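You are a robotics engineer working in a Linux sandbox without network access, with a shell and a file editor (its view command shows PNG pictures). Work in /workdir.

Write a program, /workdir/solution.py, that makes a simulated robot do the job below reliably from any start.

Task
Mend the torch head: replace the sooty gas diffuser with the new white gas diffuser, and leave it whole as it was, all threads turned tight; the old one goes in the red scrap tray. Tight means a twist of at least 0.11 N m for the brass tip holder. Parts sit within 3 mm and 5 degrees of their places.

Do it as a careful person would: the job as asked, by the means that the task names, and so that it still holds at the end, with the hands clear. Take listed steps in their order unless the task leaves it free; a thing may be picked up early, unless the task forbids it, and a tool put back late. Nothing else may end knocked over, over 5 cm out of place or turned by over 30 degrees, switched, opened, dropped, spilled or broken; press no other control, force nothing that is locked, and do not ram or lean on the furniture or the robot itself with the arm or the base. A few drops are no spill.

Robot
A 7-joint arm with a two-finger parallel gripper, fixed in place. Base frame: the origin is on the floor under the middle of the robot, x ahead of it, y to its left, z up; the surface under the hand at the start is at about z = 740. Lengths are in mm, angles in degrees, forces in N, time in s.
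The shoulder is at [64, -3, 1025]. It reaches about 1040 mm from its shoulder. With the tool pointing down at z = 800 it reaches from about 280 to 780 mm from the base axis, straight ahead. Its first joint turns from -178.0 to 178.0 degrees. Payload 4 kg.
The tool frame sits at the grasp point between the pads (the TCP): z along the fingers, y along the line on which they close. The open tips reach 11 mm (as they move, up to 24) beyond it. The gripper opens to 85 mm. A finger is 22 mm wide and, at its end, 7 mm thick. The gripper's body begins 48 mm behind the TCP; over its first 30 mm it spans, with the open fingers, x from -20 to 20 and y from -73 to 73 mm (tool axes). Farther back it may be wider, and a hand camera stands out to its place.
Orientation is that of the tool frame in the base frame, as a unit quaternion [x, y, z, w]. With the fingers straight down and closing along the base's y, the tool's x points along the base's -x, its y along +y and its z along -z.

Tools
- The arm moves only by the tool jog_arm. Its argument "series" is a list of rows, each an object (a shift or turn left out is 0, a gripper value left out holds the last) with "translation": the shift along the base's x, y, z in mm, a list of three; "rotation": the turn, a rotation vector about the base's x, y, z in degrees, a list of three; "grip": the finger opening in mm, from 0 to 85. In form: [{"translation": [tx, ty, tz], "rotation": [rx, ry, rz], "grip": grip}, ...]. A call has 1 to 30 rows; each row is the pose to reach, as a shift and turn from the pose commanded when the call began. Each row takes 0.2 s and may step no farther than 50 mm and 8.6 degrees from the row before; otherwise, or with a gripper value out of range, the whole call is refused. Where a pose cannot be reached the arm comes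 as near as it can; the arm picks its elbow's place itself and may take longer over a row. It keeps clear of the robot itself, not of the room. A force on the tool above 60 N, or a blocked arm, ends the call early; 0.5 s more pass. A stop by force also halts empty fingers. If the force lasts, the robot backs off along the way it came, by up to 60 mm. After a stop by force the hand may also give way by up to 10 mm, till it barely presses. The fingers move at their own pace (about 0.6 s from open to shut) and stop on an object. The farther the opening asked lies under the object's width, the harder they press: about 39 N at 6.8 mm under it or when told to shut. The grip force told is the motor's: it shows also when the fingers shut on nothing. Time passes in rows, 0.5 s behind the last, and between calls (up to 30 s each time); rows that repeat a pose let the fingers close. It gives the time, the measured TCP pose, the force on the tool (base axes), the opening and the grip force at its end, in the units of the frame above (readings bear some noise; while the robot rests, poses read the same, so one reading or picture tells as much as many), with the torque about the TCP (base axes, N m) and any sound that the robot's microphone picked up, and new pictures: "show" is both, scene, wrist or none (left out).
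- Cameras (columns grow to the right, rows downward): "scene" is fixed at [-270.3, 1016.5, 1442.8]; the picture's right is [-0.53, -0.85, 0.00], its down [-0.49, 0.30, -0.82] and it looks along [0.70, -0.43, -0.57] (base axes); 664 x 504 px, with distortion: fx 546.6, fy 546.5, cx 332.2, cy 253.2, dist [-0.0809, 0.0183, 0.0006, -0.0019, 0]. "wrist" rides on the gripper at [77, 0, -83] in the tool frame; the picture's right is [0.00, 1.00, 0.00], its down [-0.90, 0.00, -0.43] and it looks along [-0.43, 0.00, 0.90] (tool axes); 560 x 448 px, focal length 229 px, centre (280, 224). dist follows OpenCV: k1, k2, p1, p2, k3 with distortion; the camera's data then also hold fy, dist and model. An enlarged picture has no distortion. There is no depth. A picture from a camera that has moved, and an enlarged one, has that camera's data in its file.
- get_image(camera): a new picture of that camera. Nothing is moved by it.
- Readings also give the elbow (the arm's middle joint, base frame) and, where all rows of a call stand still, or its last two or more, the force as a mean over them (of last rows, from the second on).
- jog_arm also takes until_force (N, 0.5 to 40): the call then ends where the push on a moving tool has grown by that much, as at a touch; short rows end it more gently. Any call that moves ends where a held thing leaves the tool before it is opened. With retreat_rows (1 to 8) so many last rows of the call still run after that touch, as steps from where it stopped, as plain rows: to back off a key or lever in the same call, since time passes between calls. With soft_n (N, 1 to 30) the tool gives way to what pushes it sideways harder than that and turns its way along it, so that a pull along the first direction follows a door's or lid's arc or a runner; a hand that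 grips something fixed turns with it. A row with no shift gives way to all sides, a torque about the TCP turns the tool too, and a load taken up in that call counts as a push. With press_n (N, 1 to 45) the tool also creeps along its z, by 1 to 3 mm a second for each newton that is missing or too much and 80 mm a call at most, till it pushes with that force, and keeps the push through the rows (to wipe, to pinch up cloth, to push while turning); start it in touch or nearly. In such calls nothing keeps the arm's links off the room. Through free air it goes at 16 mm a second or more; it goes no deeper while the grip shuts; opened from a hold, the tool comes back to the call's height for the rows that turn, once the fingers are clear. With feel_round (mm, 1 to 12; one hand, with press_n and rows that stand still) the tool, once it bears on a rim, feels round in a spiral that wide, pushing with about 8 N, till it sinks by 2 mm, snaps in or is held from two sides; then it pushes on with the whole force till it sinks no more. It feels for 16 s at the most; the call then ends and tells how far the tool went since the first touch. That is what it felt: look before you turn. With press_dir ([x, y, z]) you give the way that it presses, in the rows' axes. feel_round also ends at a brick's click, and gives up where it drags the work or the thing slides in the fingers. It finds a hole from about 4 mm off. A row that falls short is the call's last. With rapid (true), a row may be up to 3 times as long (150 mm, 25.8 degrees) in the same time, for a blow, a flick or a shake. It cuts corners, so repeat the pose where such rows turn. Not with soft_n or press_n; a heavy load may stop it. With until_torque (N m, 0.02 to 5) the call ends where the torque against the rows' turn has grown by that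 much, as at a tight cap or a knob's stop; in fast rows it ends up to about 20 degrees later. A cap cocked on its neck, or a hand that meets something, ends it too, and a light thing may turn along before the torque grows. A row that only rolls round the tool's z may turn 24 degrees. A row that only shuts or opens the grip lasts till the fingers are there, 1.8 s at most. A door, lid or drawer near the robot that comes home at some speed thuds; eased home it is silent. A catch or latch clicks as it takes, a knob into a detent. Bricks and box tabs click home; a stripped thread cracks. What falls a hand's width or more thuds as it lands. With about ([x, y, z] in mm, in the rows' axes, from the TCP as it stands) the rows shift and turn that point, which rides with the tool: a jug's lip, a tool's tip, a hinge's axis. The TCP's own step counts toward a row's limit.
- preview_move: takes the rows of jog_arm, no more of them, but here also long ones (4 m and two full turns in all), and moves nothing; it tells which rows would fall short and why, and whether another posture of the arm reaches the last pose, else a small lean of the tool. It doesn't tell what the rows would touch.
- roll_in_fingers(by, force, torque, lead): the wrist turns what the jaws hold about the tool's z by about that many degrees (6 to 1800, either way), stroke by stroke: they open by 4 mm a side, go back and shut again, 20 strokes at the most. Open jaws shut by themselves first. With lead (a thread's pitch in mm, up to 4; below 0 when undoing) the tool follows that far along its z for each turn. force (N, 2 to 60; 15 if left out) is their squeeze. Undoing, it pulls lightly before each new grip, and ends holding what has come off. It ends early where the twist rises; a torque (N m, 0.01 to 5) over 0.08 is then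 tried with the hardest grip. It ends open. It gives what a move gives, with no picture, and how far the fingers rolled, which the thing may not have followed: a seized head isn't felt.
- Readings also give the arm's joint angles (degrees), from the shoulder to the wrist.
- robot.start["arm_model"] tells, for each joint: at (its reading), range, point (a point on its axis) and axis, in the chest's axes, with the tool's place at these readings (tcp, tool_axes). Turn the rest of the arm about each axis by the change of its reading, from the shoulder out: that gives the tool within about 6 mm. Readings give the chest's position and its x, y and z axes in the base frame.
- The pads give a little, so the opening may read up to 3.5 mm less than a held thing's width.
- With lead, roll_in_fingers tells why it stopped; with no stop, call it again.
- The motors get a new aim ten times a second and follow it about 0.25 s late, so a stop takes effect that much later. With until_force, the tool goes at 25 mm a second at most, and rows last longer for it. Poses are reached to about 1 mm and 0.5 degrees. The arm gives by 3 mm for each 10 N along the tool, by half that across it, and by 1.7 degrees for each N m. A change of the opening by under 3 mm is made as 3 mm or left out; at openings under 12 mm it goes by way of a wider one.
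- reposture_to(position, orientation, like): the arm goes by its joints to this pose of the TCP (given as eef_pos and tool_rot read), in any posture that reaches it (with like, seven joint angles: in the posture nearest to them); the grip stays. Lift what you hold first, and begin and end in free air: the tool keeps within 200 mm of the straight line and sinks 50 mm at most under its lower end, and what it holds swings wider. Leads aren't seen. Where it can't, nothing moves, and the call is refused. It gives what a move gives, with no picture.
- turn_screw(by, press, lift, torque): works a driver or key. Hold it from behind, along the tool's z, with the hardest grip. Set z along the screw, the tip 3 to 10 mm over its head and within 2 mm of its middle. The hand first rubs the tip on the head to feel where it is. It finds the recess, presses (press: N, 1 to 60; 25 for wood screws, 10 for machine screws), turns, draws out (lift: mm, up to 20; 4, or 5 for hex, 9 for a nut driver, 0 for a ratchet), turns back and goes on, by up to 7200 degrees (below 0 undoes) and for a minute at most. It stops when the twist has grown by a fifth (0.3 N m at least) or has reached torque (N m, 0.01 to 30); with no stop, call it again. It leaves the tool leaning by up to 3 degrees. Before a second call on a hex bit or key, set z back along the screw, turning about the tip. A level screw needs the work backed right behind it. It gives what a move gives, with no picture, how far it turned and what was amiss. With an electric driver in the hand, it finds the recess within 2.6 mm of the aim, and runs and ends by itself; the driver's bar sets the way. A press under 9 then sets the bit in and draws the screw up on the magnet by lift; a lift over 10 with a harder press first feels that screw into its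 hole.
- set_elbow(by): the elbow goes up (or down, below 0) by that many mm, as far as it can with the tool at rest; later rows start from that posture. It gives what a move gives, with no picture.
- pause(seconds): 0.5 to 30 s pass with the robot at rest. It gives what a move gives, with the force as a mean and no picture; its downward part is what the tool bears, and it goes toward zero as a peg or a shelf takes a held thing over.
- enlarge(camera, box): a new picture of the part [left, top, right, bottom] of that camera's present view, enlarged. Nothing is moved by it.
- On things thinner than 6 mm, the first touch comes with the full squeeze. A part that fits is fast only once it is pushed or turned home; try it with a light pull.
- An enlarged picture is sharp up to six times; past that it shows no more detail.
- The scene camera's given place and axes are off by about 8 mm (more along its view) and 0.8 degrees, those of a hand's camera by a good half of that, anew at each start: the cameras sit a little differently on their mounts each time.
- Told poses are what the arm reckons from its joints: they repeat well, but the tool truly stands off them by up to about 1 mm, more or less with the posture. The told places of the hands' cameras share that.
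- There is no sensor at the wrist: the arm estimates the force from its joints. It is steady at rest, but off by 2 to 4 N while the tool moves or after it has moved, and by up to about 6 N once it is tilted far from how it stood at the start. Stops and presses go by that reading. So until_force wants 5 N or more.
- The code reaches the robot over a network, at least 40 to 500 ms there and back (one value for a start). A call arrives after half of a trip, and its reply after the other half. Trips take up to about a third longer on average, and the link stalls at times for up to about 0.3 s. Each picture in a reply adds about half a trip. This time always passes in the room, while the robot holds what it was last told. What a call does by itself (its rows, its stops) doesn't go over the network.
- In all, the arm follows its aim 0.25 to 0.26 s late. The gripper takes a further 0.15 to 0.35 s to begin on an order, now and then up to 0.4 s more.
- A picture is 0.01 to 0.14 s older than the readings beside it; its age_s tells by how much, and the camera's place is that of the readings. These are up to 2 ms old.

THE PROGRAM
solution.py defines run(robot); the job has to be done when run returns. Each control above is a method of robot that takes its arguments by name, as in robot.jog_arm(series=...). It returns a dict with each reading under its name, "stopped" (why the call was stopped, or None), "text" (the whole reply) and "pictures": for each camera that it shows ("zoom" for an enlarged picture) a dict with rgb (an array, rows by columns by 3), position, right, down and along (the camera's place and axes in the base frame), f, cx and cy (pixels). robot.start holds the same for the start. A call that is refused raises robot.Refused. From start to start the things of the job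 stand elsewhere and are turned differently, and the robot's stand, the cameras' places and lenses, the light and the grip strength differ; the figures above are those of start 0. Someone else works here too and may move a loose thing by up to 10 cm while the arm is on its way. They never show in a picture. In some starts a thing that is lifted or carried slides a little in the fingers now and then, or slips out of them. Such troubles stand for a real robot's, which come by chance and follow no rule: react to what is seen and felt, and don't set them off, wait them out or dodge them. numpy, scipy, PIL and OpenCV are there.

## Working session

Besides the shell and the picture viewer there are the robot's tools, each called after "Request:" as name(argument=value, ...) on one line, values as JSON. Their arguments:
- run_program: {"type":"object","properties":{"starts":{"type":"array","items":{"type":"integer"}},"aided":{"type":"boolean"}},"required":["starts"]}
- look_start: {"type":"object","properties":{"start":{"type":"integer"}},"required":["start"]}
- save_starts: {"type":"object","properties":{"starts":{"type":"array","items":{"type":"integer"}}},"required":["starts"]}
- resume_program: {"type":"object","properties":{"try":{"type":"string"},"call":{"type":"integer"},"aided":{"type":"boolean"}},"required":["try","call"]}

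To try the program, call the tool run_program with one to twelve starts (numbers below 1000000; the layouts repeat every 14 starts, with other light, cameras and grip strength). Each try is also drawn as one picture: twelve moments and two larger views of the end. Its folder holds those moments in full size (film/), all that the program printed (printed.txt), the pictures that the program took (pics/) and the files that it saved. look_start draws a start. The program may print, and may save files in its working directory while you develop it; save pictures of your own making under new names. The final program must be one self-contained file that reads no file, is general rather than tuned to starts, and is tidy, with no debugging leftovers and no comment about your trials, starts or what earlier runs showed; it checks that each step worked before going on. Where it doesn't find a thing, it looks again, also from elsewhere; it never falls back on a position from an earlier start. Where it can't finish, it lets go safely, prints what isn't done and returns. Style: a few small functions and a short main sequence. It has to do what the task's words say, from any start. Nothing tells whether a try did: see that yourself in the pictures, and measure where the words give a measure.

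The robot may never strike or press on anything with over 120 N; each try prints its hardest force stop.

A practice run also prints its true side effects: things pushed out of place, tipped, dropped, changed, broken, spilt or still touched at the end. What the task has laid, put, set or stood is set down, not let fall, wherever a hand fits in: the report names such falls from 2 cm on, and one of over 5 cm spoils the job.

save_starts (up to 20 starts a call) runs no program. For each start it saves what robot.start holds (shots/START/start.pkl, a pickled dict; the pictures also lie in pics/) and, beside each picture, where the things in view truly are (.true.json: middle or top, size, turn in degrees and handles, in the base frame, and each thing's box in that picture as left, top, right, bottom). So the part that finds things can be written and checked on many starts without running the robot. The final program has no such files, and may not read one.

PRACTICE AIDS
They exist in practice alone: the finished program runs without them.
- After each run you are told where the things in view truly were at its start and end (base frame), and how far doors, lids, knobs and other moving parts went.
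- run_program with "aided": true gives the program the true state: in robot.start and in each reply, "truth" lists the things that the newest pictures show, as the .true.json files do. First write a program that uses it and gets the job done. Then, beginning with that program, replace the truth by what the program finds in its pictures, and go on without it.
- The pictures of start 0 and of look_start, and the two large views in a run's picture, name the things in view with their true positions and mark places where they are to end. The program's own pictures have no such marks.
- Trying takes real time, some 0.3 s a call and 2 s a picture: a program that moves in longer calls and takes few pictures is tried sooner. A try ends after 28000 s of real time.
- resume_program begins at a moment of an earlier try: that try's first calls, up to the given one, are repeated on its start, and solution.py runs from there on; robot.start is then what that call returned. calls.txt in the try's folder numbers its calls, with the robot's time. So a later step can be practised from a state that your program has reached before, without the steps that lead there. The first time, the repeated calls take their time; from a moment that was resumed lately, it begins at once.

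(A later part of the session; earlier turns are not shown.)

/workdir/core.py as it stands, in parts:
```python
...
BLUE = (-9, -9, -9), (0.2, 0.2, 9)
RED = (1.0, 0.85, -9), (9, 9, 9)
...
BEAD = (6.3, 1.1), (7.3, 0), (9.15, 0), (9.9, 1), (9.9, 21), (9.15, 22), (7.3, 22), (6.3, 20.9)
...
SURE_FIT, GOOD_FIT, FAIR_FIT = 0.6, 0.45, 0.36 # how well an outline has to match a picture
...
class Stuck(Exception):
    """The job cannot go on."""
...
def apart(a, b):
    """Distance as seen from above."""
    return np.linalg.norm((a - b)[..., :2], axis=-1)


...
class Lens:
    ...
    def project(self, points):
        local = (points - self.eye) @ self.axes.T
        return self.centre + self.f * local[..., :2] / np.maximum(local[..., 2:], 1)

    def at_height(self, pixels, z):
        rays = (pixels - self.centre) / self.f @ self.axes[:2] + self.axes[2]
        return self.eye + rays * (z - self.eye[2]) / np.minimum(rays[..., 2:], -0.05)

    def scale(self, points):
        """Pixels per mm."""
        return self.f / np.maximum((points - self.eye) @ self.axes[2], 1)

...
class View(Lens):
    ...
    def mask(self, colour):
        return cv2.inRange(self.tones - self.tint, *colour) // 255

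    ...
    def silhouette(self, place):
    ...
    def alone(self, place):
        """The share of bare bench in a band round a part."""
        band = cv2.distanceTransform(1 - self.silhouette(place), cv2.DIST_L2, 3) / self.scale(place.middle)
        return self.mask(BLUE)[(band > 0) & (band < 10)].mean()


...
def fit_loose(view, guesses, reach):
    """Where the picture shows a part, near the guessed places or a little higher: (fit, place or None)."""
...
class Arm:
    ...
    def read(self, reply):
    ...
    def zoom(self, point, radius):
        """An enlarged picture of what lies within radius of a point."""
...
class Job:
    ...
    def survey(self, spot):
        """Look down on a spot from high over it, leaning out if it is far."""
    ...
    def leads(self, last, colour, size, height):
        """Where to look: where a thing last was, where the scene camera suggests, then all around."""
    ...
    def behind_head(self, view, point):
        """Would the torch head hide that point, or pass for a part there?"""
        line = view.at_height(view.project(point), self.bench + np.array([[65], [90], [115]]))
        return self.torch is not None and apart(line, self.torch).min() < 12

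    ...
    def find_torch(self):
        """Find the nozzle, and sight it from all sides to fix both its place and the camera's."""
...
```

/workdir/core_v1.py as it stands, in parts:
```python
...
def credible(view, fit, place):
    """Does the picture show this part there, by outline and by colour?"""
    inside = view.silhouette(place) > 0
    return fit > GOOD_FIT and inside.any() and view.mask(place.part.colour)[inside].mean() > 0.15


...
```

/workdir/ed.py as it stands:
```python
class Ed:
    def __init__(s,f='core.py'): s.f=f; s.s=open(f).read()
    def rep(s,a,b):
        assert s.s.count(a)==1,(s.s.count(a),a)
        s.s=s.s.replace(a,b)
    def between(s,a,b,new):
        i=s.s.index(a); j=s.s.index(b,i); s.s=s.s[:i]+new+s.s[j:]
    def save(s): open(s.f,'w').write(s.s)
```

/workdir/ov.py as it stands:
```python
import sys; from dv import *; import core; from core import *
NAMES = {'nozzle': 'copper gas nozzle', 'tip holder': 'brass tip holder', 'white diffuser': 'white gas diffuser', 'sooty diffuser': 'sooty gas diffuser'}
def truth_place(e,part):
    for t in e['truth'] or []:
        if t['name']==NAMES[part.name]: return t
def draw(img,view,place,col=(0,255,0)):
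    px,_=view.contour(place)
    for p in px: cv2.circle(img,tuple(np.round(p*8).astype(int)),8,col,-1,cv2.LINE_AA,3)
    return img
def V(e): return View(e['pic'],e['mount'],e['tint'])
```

```bash
cd /workdir && cat sep.py && cat bench.py && ls runs | tail -30
```

```text
from bench import *
def jobs2():
    J=[]
    for k,it in enumerate(ITEMS):
        for n,t in it['near']:
            if 'diff' in n and (60<t['tilt']<120 or t['centre'][2]>753 or k%6==0) and k not in (386,427,361): J.append((k,n,True))
        if not head(it): J+=[(k,n,False) for n in ('white diffuser','sooty diffuser') if not it['near']]
    return J
def two(j):
    r=one(j); p=r['p']
    if not p: return r
    v=view(ITEMS[j[0]]); b=r['best'][2] if abs(r['best'][2].axis@p.axis)>0.9 else p
    band=cv2.distanceTransform(1-v.silhouette(p),cv2.DIST_L2,3)/v.scale(p.middle)
    r['alone']=(v.mask(BLUE)|v.mask(RED))[(band>0)&(band<10)].mean()
    px,n=v.contour(b); sec=((bearing(px-px.mean(0))+180)//45).astype(int)%8
    s=np.array([v.edges(px[sec==i],n[sec==i],0.25*v.scale(p.middle)) for i in range(8) if (sec==i).any()])
    r['geo']=np.exp(np.log(s+0.02).mean()); r['low']=np.sort(s)[:3].mean(); r['col']=r['best'][1]
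    return r
if __name__=='__main__':
    with mp.Pool(2) as P: R=P.map(two,jobs2(),4)
    pickle.dump([r for r in R if r['p']],open('sep.pkl','wb'))
    for r in sorted([r for r in R if r['p']],key=lambda r:(r['true'],r['p'].upright,r['name'],r['low'])):
        if not r['true'] or not r['p'].upright or r['low']<0.4: print(r['k'],r['name'][:5],r['true'],'up' if r['p'].upright else 'ly','fit %.2f alone %.2f geo %.2f low %.2f col %.2f'%(r['best'][0],r['alone'],r['geo'],r['low'],r['col']))
import pickle,sys,os,time
os.environ['OMP_NUM_THREADS']='1'; os.environ['OPENBLAS_NUM_THREADS']='1'
from ov import *
import multiprocessing as mp
cv2.setNumThreads(1)
PARTS={p.name:p for p in (NOZZLE,HOLDER,SOOTY,WHITE)}
ITEMS=pickle.load(open('bench.pkl','rb'))
def view(it):
    e=it['e']; p=dict(e['pic']); p['rgb']=cv2.imdecode(p['rgb'],1); return View(p,e['mount'],e['tint'])
REC=[]
_settle=core.settle
def st(vs,*a):
    fit,p=_settle(vs,*a); v=vs[0]; s=v.silhouette(p)>0
    REC.append((fit,v.mask(p.part.colour)[s].mean() if s.any() else 0,p)); return fit,p
core.settle=st
def one(job):
    k,name,true=job; it=ITEMS[k]; v=view(it); part=getattr(core,{'nozzle':'NOZZLE','tip holder':'HOLDER','sooty diffuser':'SOOTY','white diffuser':'WHITE'}[name]); REC.clear()
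    rng=np.random.default_rng(k); b=it['e']['bench']
    if true:
        t=dict(it['near'])[name]; c=np.array(t['centre']); spot=c+rng.uniform(-1,1,3)*[1,1,0]*(4+part.length/10)
    else: t=None; spot=v.at_height(v.centre*0+[280,224],b+part.radius)
    t0=time.time()
    f,p=core.fit_loose(v,core.resting_places(v,part,spot,b),8+part.length/6); score=p and f+0.15*v.alone(p)
    best=max(REC,key=lambda r:r[0])
    return dict(score=score,k=k,name=name,true=true,p=p,best=best,t=t,dt=time.time()-t0)
def head(it):
    v=Lens(it['e']['pic'],it['e']['mount']); c=it['torch']
    return min(np.linalg.norm(v.project(level(c,z))-[280,224])/v.scale(c) for z in (790,820,850,880))<18
def jobs(step=1):
    J=[]
    for k,it in enumerate(ITEMS):
        for n,t in it['near']:
            lying=60<t['tilt']<120
            if t['tilt']==148 or k in (348,309): continue
            if lying and (n!='tip holder' or k%2==0 or k>280) or t['centre'][2]>PARTS[n].length/2+743 or k%6==0: J.append((k,n,True))
        if not it['near'] and (k%4==0 or k>440) and not head(it): J+= [(k,n,False) for n in PARTS]
    return J[::step]
def go(step=1,show=True):
    with mp.Pool(2) as P: R=P.map(one,jobs(step),4)
    bad=[]
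    for n in PARTS:
        for lying in (False,True):
            rs=[r for r in R if r['true'] and r['name']==n and (60<r['t']['tilt']<120)==lying]
            if not rs: continue
            err=np.array([apart(r['p'].middle,np.array(r['t']['centre'])) if r['p'] else np.nan for r in rs])
            wrong=[r for r,e in zip(rs,err) if not e<(3 if r['t']['centre'][2]<PARTS[n].length/2+743 or ITEMS[r['k']]['close'] else 5) or r['p'].upright==lying]
            ok=[r for r in rs if not any(r is w for w in wrong)]; bad+=wrong
            print('%-15s %s n %3d missed %2d wrong %2d err %.2f fit min %.2f p10 %.2f med %.2f col min %.2f  dt %.1f'%(n,'lying' if lying else 'up   ',len(rs),np.isnan(err).sum(),len(wrong)-np.isnan(err).sum(),np.nanmedian(err),*np.percentile([r['best'][0] for r in ok] or [0],[0,10,50]),min([r['best'][1] for r in ok] or [0]),np.mean([r['dt'] for r in rs])))
            print('          score',np.percentile([r['score'] for r in ok],[0,10,50]).round(2))
        fs=[r for r in R if not r['true'] and r['name']==n]
        print('      false: n',len(fs),'accepted',[(round(float(r['score']),2),round(r['best'][2].middle[2]-750)) for r in fs if r['p']],'top',[(round(float(r['best'][0]),2),round(float(r['best'][1]),2)) for r in sorted([r for r in fs if r['best'][1]>0.1],key=lambda r:-r['best'][0])[:7]])
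        bad+=[r for r in fs if r['p'] is not None]
    if show and bad:
        ims=[]
        for r in bad[:32]:
            v=view(ITEMS[r['k']]); im=draw(np.ascontiguousarray(v.rgb[...,::-1]),v,r['best'][2],(0,255,0) if r['p'] else (0,0,255))
            cv2.putText(im,'%d %s %s %.2f %.2f'%(r['k'],r['name'][:5],'T' if r['true'] else 'F',r['best'][0],r['best'][1]),(5,30),0,1,(255,255,255),2); ims.append(im)
        mont(ims,'v/a.png',8,190)
    return R
if __name__=='__main__': go(int(sys.argv[1]))
020_start2
020_start5
021_start11
021_start13
021_start2
021_start7
022_start14
022_start15
022_start16
022_start17
022_start18
022_start19
022_start20
022_start21
022_start22
022_start23
022_start24
022_start25
023_start28
023_start29
023_start30
023_start31
023_start32
023_start33
023_start34
023_start35
023_start36
023_start37
023_start38
023_start39
```

```bash
cd /workdir && cat > /tmp/e.py <<'EOF'
from ed import Ed
e=Ed()
e.rep('''        """The share of bare bench in a band round a part."""
        band = cv2.distanceTransform(1 - self.silhouette(place), cv2.DIST_L2, 3) / self.scale(place.middle)
        return self.mask(BLUE)[(band > 0) & (band < 10)].mean()
''','''        """The share of bare bench or tray in a band round a part."""
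        band = cv2.distanceTransform(1 - self.silhouette(place), cv2.DIST_L2, 3) / self.scale(place.middle)
        return (self.mask(BLUE) | self.mask(RED))[(band > 0) & (band < 10)].mean()
''')
e.between('    def behind_head(self','    def find_torch(self','''    def credible(self, view, place):
        """The torch's head can pass for a part behind it, its neck or handle for a lying diffuser."""
        line = view.at_height(view.project(place.middle), self.bench + np.array([[65], [90], [115]]))
        if self.torch is not None and apart(line, self.torch).min() < 12:
            return False
        return place.upright or place.part.profile != BEAD or view.alone(place) > 0.58

    def search(self, part, last, height, ways):
        """Search from above for a part whose middle is about at height; ways tells how it may rest."""
        for lead in self.leads(last, part.colour, part.length, height):
            spots = self.survey(lead).spots(part.colour, part.length, self.bench + height, lead)
            for spot in spots[apart(spots, lead) < 220][:5]:
                view = self.arm.zoom(spot, part.length / 2 + 25)
                fit, place = fit_loose(view, ways(view, spot), 8 + part.length / 6)
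                doubt = 0.03 * sum(apart(miss.tcp, spot) < 50 for miss in self.misses)
                if fit > GOOD_FIT + doubt and self.credible(view, place):
                    return place
        raise Stuck(f"the {part.name} is nowhere to be seen")

''')
e.rep('SURE_FIT, GOOD_FIT, FAIR_FIT = 0.6, 0.45, 0.36 # how well an outline has to match a picture','GOOD_FIT, FAIR_FIT = 0.45, 0.36                # how well an outline has to match a picture')
e.save()
EOF
python3 /tmp/e.py && cat core.py dev.py > solution.py && python3 -c "import ast;ast.parse(open('solution.py').read())"
```

```text
(no output)
```

Request:
run_program(starts=[28,31,37,40,41,42,43,44,45,46,47,48], aided=true)

```text
start 28: the program ran to its end; ended at 613 s after 183 calls; force stops 0; side effects: none; picture: runs/024_start28/film.png
truly, at the start (base frame, mm): white gas diffuser middle [317.0, 655.0, 751.0], turned 110.0 degrees; copper gas nozzle middle [431.0, 467.0, 850.0], turned 45.0 degrees; red scrap tray top [665.0, 233.0, 743.0], turned -45.0 degrees
truly, at the end (base frame, mm): brass tip holder middle [431.0, 467.0, 866.0], turned 23.0 degrees; copper gas nozzle middle [432.0, 467.0, 850.0], turned 55.0 degrees; sooty gas diffuser middle [665.0, 232.0, 755.0], turned 38.0 degrees; red scrap tray top [665.0, 233.0, 743.0], turned -45.0 degrees; peg block middle [233.0, 665.0, 753.0], turned 135.0 degrees; red scrap tray middle [665.0, 233.0, 752.0], turned -45.0 degrees
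  92 white [-116  188   11] up [-39, 20, 20, 0]
  seated True nozzl -0.2 0.3 true tilt 0
The torch head is mended.
calls 183 pics 51 cpu 22 real 511

start 31: the program ran to its end; ended at 613 s after 184 calls; force stops 0; side effects: none; picture: runs/024_start31/film.png
truly, at the start (base frame, mm): white gas diffuser middle [504.0, 40.0, 751.0], turned -44.0 degrees; copper gas nozzle middle [585.0, 25.0, 850.0], turned 0.0 degrees; red scrap tray top [585.0, -305.0, 743.0], turned -90.0 degrees
truly, at the end (base frame, mm): brass tip holder middle [585.0, 25.0, 866.0], turned 160.0 degrees; copper gas nozzle middle [585.0, 25.0, 850.0], turned -11.0 degrees; sooty gas diffuser middle [587.0, -306.0, 755.0], turned -3.0 degrees; red scrap tray top [585.0, -305.0, 743.0], turned -90.0 degrees; peg block middle [585.0, 305.0, 753.0], turned 90.0 degrees; red scrap tray middle [585.0, -305.0, 752.0], turned -90.0 degrees
  seated True nozzl -0.3 0.5 true tilt 1
The torch head is mended.
calls 184 pics 61 cpu 31 real 518

start 37: the program ran to its end; ended at 598 s after 185 calls; force stops 0; side effects: none; picture: runs/024_start37/film.png
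truly, at the start (base frame, mm): white gas diffuser middle [149.0, 672.0, 751.0], turned -113.0 degrees; brass tip holder middle [431.0, 467.0, 866.0], turned 45.0 degrees; copper gas nozzle middle [431.0, 467.0, 850.0], turned 45.0 degrees; red scrap tray top [665.0, 233.0, 743.0], turned -45.0 degrees; red scrap tray middle [665.0, 233.0, 752.0], turned -45.0 degrees
truly, at the end (base frame, mm): brass tip holder middle [431.0, 467.0, 866.0], turned 19.0 degrees; copper gas nozzle middle [431.0, 467.0, 850.0], turned 38.0 degrees; sooty gas diffuser middle [667.0, 235.0, 755.0], turned 38.0 degrees; red scrap tray top [665.0, 233.0, 743.0], turned -45.0 degrees; peg block middle [233.0, 665.0, 753.0], turned 135.0 degrees; red scrap tray middle [665.0, 233.0, 752.0], turned -45.0 degrees
  94 white [-284  205   11] up [-23, 20, 20, 0]
  seated True nozzl -0.2 0.3 true tilt 0
The torch head is mended.
calls 185 pics 52 cpu 21 real 515

start 40: the program ran to its end; ended at 533 s after 167 calls; force stops 0; side effects: none; picture: runs/024_start40/film.png
truly, at the start (base frame, mm): white gas diffuser middle [503.0, 129.0, 751.0], turned 41.0 degrees; copper gas nozzle middle [535.0, 25.0, 850.0], turned 0.0 degrees; red scrap tray top [535.0, -305.0, 743.0], turned -90.0 degrees; red scrap tray middle [535.0, -305.0, 752.0], turned -90.0 degrees
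truly, at the end (base frame, mm): brass tip holder middle [535.0, 25.0, 866.0], turned 152.0 degrees; copper gas nozzle middle [535.0, 25.0, 850.0], turned -6.0 degrees; sooty gas diffuser middle [539.0, -301.0, 755.0], turned -3.0 degrees; red scrap tray top [535.0, -305.0, 743.0], turned -90.0 degrees; peg block middle [535.0, 305.0, 753.0], turned 90.0 degrees; red scrap tray middle [535.0, -305.0, 752.0], turned -90.0 degrees
  seated True nozzl -0.3 0.5 true tilt 1
The torch head is mended.
calls 167 pics 48 cpu 20 real 470

start 41: the program ran to its end; ended at 631 s after 181 calls; force stops 0; side effects: none; picture: runs/024_start41/film.png
truly, at the start (base frame, mm): white gas diffuser middle [342.0, 488.0, 751.0], turned 40.0 degrees; copper gas nozzle middle [431.0, 467.0, 850.0], turned 45.0 degrees; red scrap tray top [665.0, 233.0, 743.0], turned -45.0 degrees; peg block middle [233.0, 665.0, 753.0], turned 135.0 degrees
truly, at the end (base frame, mm): brass tip holder middle [431.0, 467.0, 866.0], turned 19.0 degrees; copper gas nozzle middle [432.0, 467.0, 850.0], turned 55.0 degrees; sooty gas diffuser middle [666.0, 234.0, 755.0], turned 35.0 degrees; red scrap tray top [665.0, 233.0, 743.0], turned -45.0 degrees; peg block middle [233.0, 665.0, 753.0], turned 135.0 degrees; red scrap tray middle [665.0, 233.0, 752.0], turned -45.0 degrees; leaflet middle [433.0, 871.0, 873.0], turned -48.0 degrees
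  MISS bench 104 white diffuser
  seated True nozzl -0.1 0.4 true tilt 1
The torch head is mended.
calls 181 pics 52 cpu 22 real 526

start 42: the program ran to its end; ended at 567 s after 181 calls; force stops 0; side effects: none; picture: runs/024_start42/film.png
truly, at the start (base frame, mm): white gas diffuser middle [317.0, 655.0, 751.0], turned 110.0 degrees; copper gas nozzle middle [431.0, 467.0, 850.0], turned 45.0 degrees; red scrap tray top [665.0, 233.0, 743.0], turned -45.0 degrees
truly, at the end (base frame, mm): brass tip holder middle [431.0, 467.0, 866.0], turned 23.0 degrees; copper gas nozzle middle [431.0, 467.0, 850.0], turned 69.0 degrees; sooty gas diffuser middle [667.0, 236.0, 755.0], turned 36.0 degrees; red scrap tray top [665.0, 233.0, 743.0], turned -45.0 degrees; peg block middle [233.0, 665.0, 753.0], turned 135.0 degrees; red scrap tray middle [665.0, 233.0, 752.0], turned -45.0 degrees
  SLIP at call 41 [510.8, 346.3, 965.6] 0.0 ['park', 'move']
  90 white [-115  189   11] up [-39, 20, 20, 0]
  seated True nozzl -0.3 0.2 true tilt 1
The torch head is mended.
calls 181 pics 51 cpu 21 real 518

start 43: the program ran to its end; ended at 649 s after 183 calls; force stops 0; side effects: none; picture: runs/024_start43/film.png
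truly, at the start (base frame, mm): white gas diffuser middle [366.0, 445.0, 751.0], turned -120.0 degrees; copper gas nozzle middle [431.0, 467.0, 850.0], turned 45.0 degrees; red scrap tray top [665.0, 233.0, 743.0], turned -45.0 degrees
truly, at the end (base frame, mm): brass tip holder middle [431.0, 467.0, 866.0], turned -137.0 degrees; copper gas nozzle middle [431.0, 467.0, 850.0], turned 57.0 degrees; sooty gas diffuser middle [667.0, 235.0, 755.0], turned 38.0 degrees; red scrap tray top [665.0, 233.0, 743.0], turned -45.0 degrees; peg block middle [233.0, 665.0, 753.0], turned 135.0 degrees; red scrap tray middle [665.0, 233.0, 752.0], turned -45.0 degrees
  SLIP at call 59 [431.2, 467.4, 900.4] 9.9 ['close_on']
  SLIP at call 60 [432.0, 467.9, 945.0] 0.0 ['park', 'rise']
  seated True nozzl 0.6 0.5 true tilt 0
The torch head is mended.
calls 183 pics 51 cpu 22 real 554

start 44: the program ran to its end; ended at 2079 s after 169 calls; force stops 0; side effects: none; picture: runs/024_start44/film.png
truly, at the start (base frame, mm): white gas diffuser middle [628.0, 78.0, 751.0], turned 138.0 degrees; copper gas nozzle middle [535.0, -125.0, 850.0], turned 0.0 degrees; red scrap tray top [535.0, -455.0, 743.0], turned -90.0 degrees; peg block middle [535.0, 155.0, 753.0], turned 90.0 degrees
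truly, at the end (base frame, mm): white gas diffuser middle [628.0, 78.0, 751.0], turned 138.0 degrees; brass tip holder middle [535.0, -125.0, 871.0], turned 31.0 degrees; copper gas nozzle middle [535.0, -264.0, 780.0], turned -5.0 degrees; sooty gas diffuser middle [535.0, -125.0, 833.0], turned 0.0 degrees; red scrap tray top [535.0, -455.0, 743.0], turned -90.0 degrees; peg block middle [535.0, 155.0, 753.0], turned 90.0 degrees; red scrap tray middle [535.0, -455.0, 752.0], turned -90.0 degrees
  MISS torch 60 tip holder
  MISS torch 72 tip holder
  MISS torch 84 tip holder
  MISS torch 96 tip holder
  MISS torch 108 tip holder
  MISS torch 120 tip holder
  MISS torch 132 tip holder
  MISS torch 144 tip holder
  MISS torch 156 tip holder
  MISS torch 168 tip holder
Stopped: the tip holder would not go where it belongs. Not done: unscrew the tip holder; put the sooty diffuser in the tray; fit the white diffuser; screw the tip holder tight; push the nozzle home.
calls 169 pics 43 cpu 17 real 1317

start 45: the program ran to its end; ended at 539 s after 170 calls; force stops 0; side effects: none; picture: runs/024_start45/film.png
truly, at the start (base frame, mm): white gas diffuser middle [504.0, 40.0, 751.0], turned -44.0 degrees; copper gas nozzle middle [585.0, 25.0, 850.0], turned 0.0 degrees; red scrap tray top [585.0, -305.0, 743.0], turned -90.0 degrees
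truly, at the end (base frame, mm): brass tip holder middle [585.0, 25.0, 866.0], turned 145.0 degrees; copper gas nozzle middle [585.0, 25.0, 850.0], turned -11.0 degrees; sooty gas diffuser middle [589.0, -302.0, 755.0], turned -3.0 degrees; red scrap tray top [585.0, -305.0, 743.0], turned -90.0 degrees; peg block middle [585.0, 305.0, 753.0], turned 90.0 degrees; red scrap tray middle [585.0, -305.0, 752.0], turned -90.0 degrees
  seated True nozzl -0.3 0.2 true tilt 0
The torch head is mended.
calls 170 pics 48 cpu 20 real 477

start 46: the program ran to its end; ended at 216 s after 254 calls; force stops 0; side effects: none; picture: runs/024_start46/film.png
truly, at the start (base frame, mm): white gas diffuser middle [407.0, 470.0, 751.0], turned 160.0 degrees; copper gas nozzle middle [502.0, 396.0, 850.0], turned 45.0 degrees; red scrap tray top [735.0, 163.0, 743.0], turned -45.0 degrees
truly, at the end (base frame, mm): white gas diffuser middle [407.0, 470.0, 751.0], turned 160.0 degrees; brass tip holder middle [502.0, 396.0, 866.0], turned 45.0 degrees; copper gas nozzle middle [502.0, 396.0, 850.0], turned 45.0 degrees; red scrap tray top [735.0, 163.0, 743.0], turned -45.0 degrees; red scrap tray middle [735.0, 163.0, 752.0], turned -45.0 degrees; peg block middle [304.0, 594.0, 753.0], turned 135.0 degrees
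  MISS torch 91 nozzle
  MISS torch 109 nozzle
  MISS torch 127 nozzle
  MISS torch 145 nozzle
  MISS torch 163 nozzle
  MISS torch 181 nozzle
  MISS torch 199 nozzle
  MISS torch 217 nozzle
  MISS torch 235 nozzle
  MISS torch 253 nozzle
Stopped: the nozzle would not go where it belongs. Not done: pull off the nozzle; unscrew the tip holder; put the sooty diffuser in the tray; fit the white diffuser; screw the tip holder tight; push the nozzle home.
calls 254 pics 39 cpu 11 real 177

start 47: the program ran to its end; ended at 607 s after 187 calls; force stops 0; side effects: none; picture: runs/024_start47/film.png
truly, at the start (base frame, mm): white gas diffuser middle [166.0, 713.0, 751.0], turned -148.0 degrees; copper gas nozzle middle [467.0, 502.0, 850.0], turned 45.0 degrees; red scrap tray top [700.0, 269.0, 743.0], turned -45.0 degrees
truly, at the end (base frame, mm): brass tip holder middle [467.0, 502.0, 866.0], turned 20.0 degrees; copper gas nozzle middle [467.0, 502.0, 850.0], turned 39.0 degrees; sooty gas diffuser middle [701.0, 270.0, 755.0], turned 38.0 degrees; red scrap tray top [700.0, 269.0, 743.0], turned -45.0 degrees; peg block middle [269.0, 700.0, 753.0], turned 135.0 degrees; red scrap tray middle [700.0, 269.0, 752.0], turned -45.0 degrees
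  96 white [-301  212   11] up [-7, 20, 20, 0]
  seated True nozzl 0.0 0.1 true tilt 0
The torch head is mended.
calls 187 pics 52 cpu 21 real 546

start 48: the program ran to its end; ended at 617 s after 192 calls; force stops 0; side effects: none; picture: runs/024_start48/film.png
truly, at the start (base frame, mm): white gas diffuser middle [369.0, 636.0, 751.0], turned 10.0 degrees; copper gas nozzle middle [431.0, 467.0, 850.0], turned 45.0 degrees; red scrap tray top [665.0, 233.0, 743.0], turned -45.0 degrees
truly, at the end (base frame, mm): brass tip holder middle [431.0, 467.0, 866.0], turned 22.0 degrees; copper gas nozzle middle [431.0, 467.0, 850.0], turned 39.0 degrees; sooty gas diffuser middle [666.0, 235.0, 755.0], turned 37.0 degrees; red scrap tray top [665.0, 233.0, 743.0], turned -45.0 degrees; peg block middle [233.0, 665.0, 753.0], turned 135.0 degrees; red scrap tray middle [665.0, 233.0, 752.0], turned -45.0 degrees
  SLIP at call 67 [431.4, 466.3, 897.9] 10.0 ['close_on']
  SLIP at call 71 [411.4, 285.6, 848.4] 0.0 ['park', 'lower']
  101 white [-63 169  11] up [26, 20, 20, 0]
  seated True nozzl 0.0 0.2 true tilt 0
The torch head is mended.
calls 192 pics 58 cpu 26 real 559
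```

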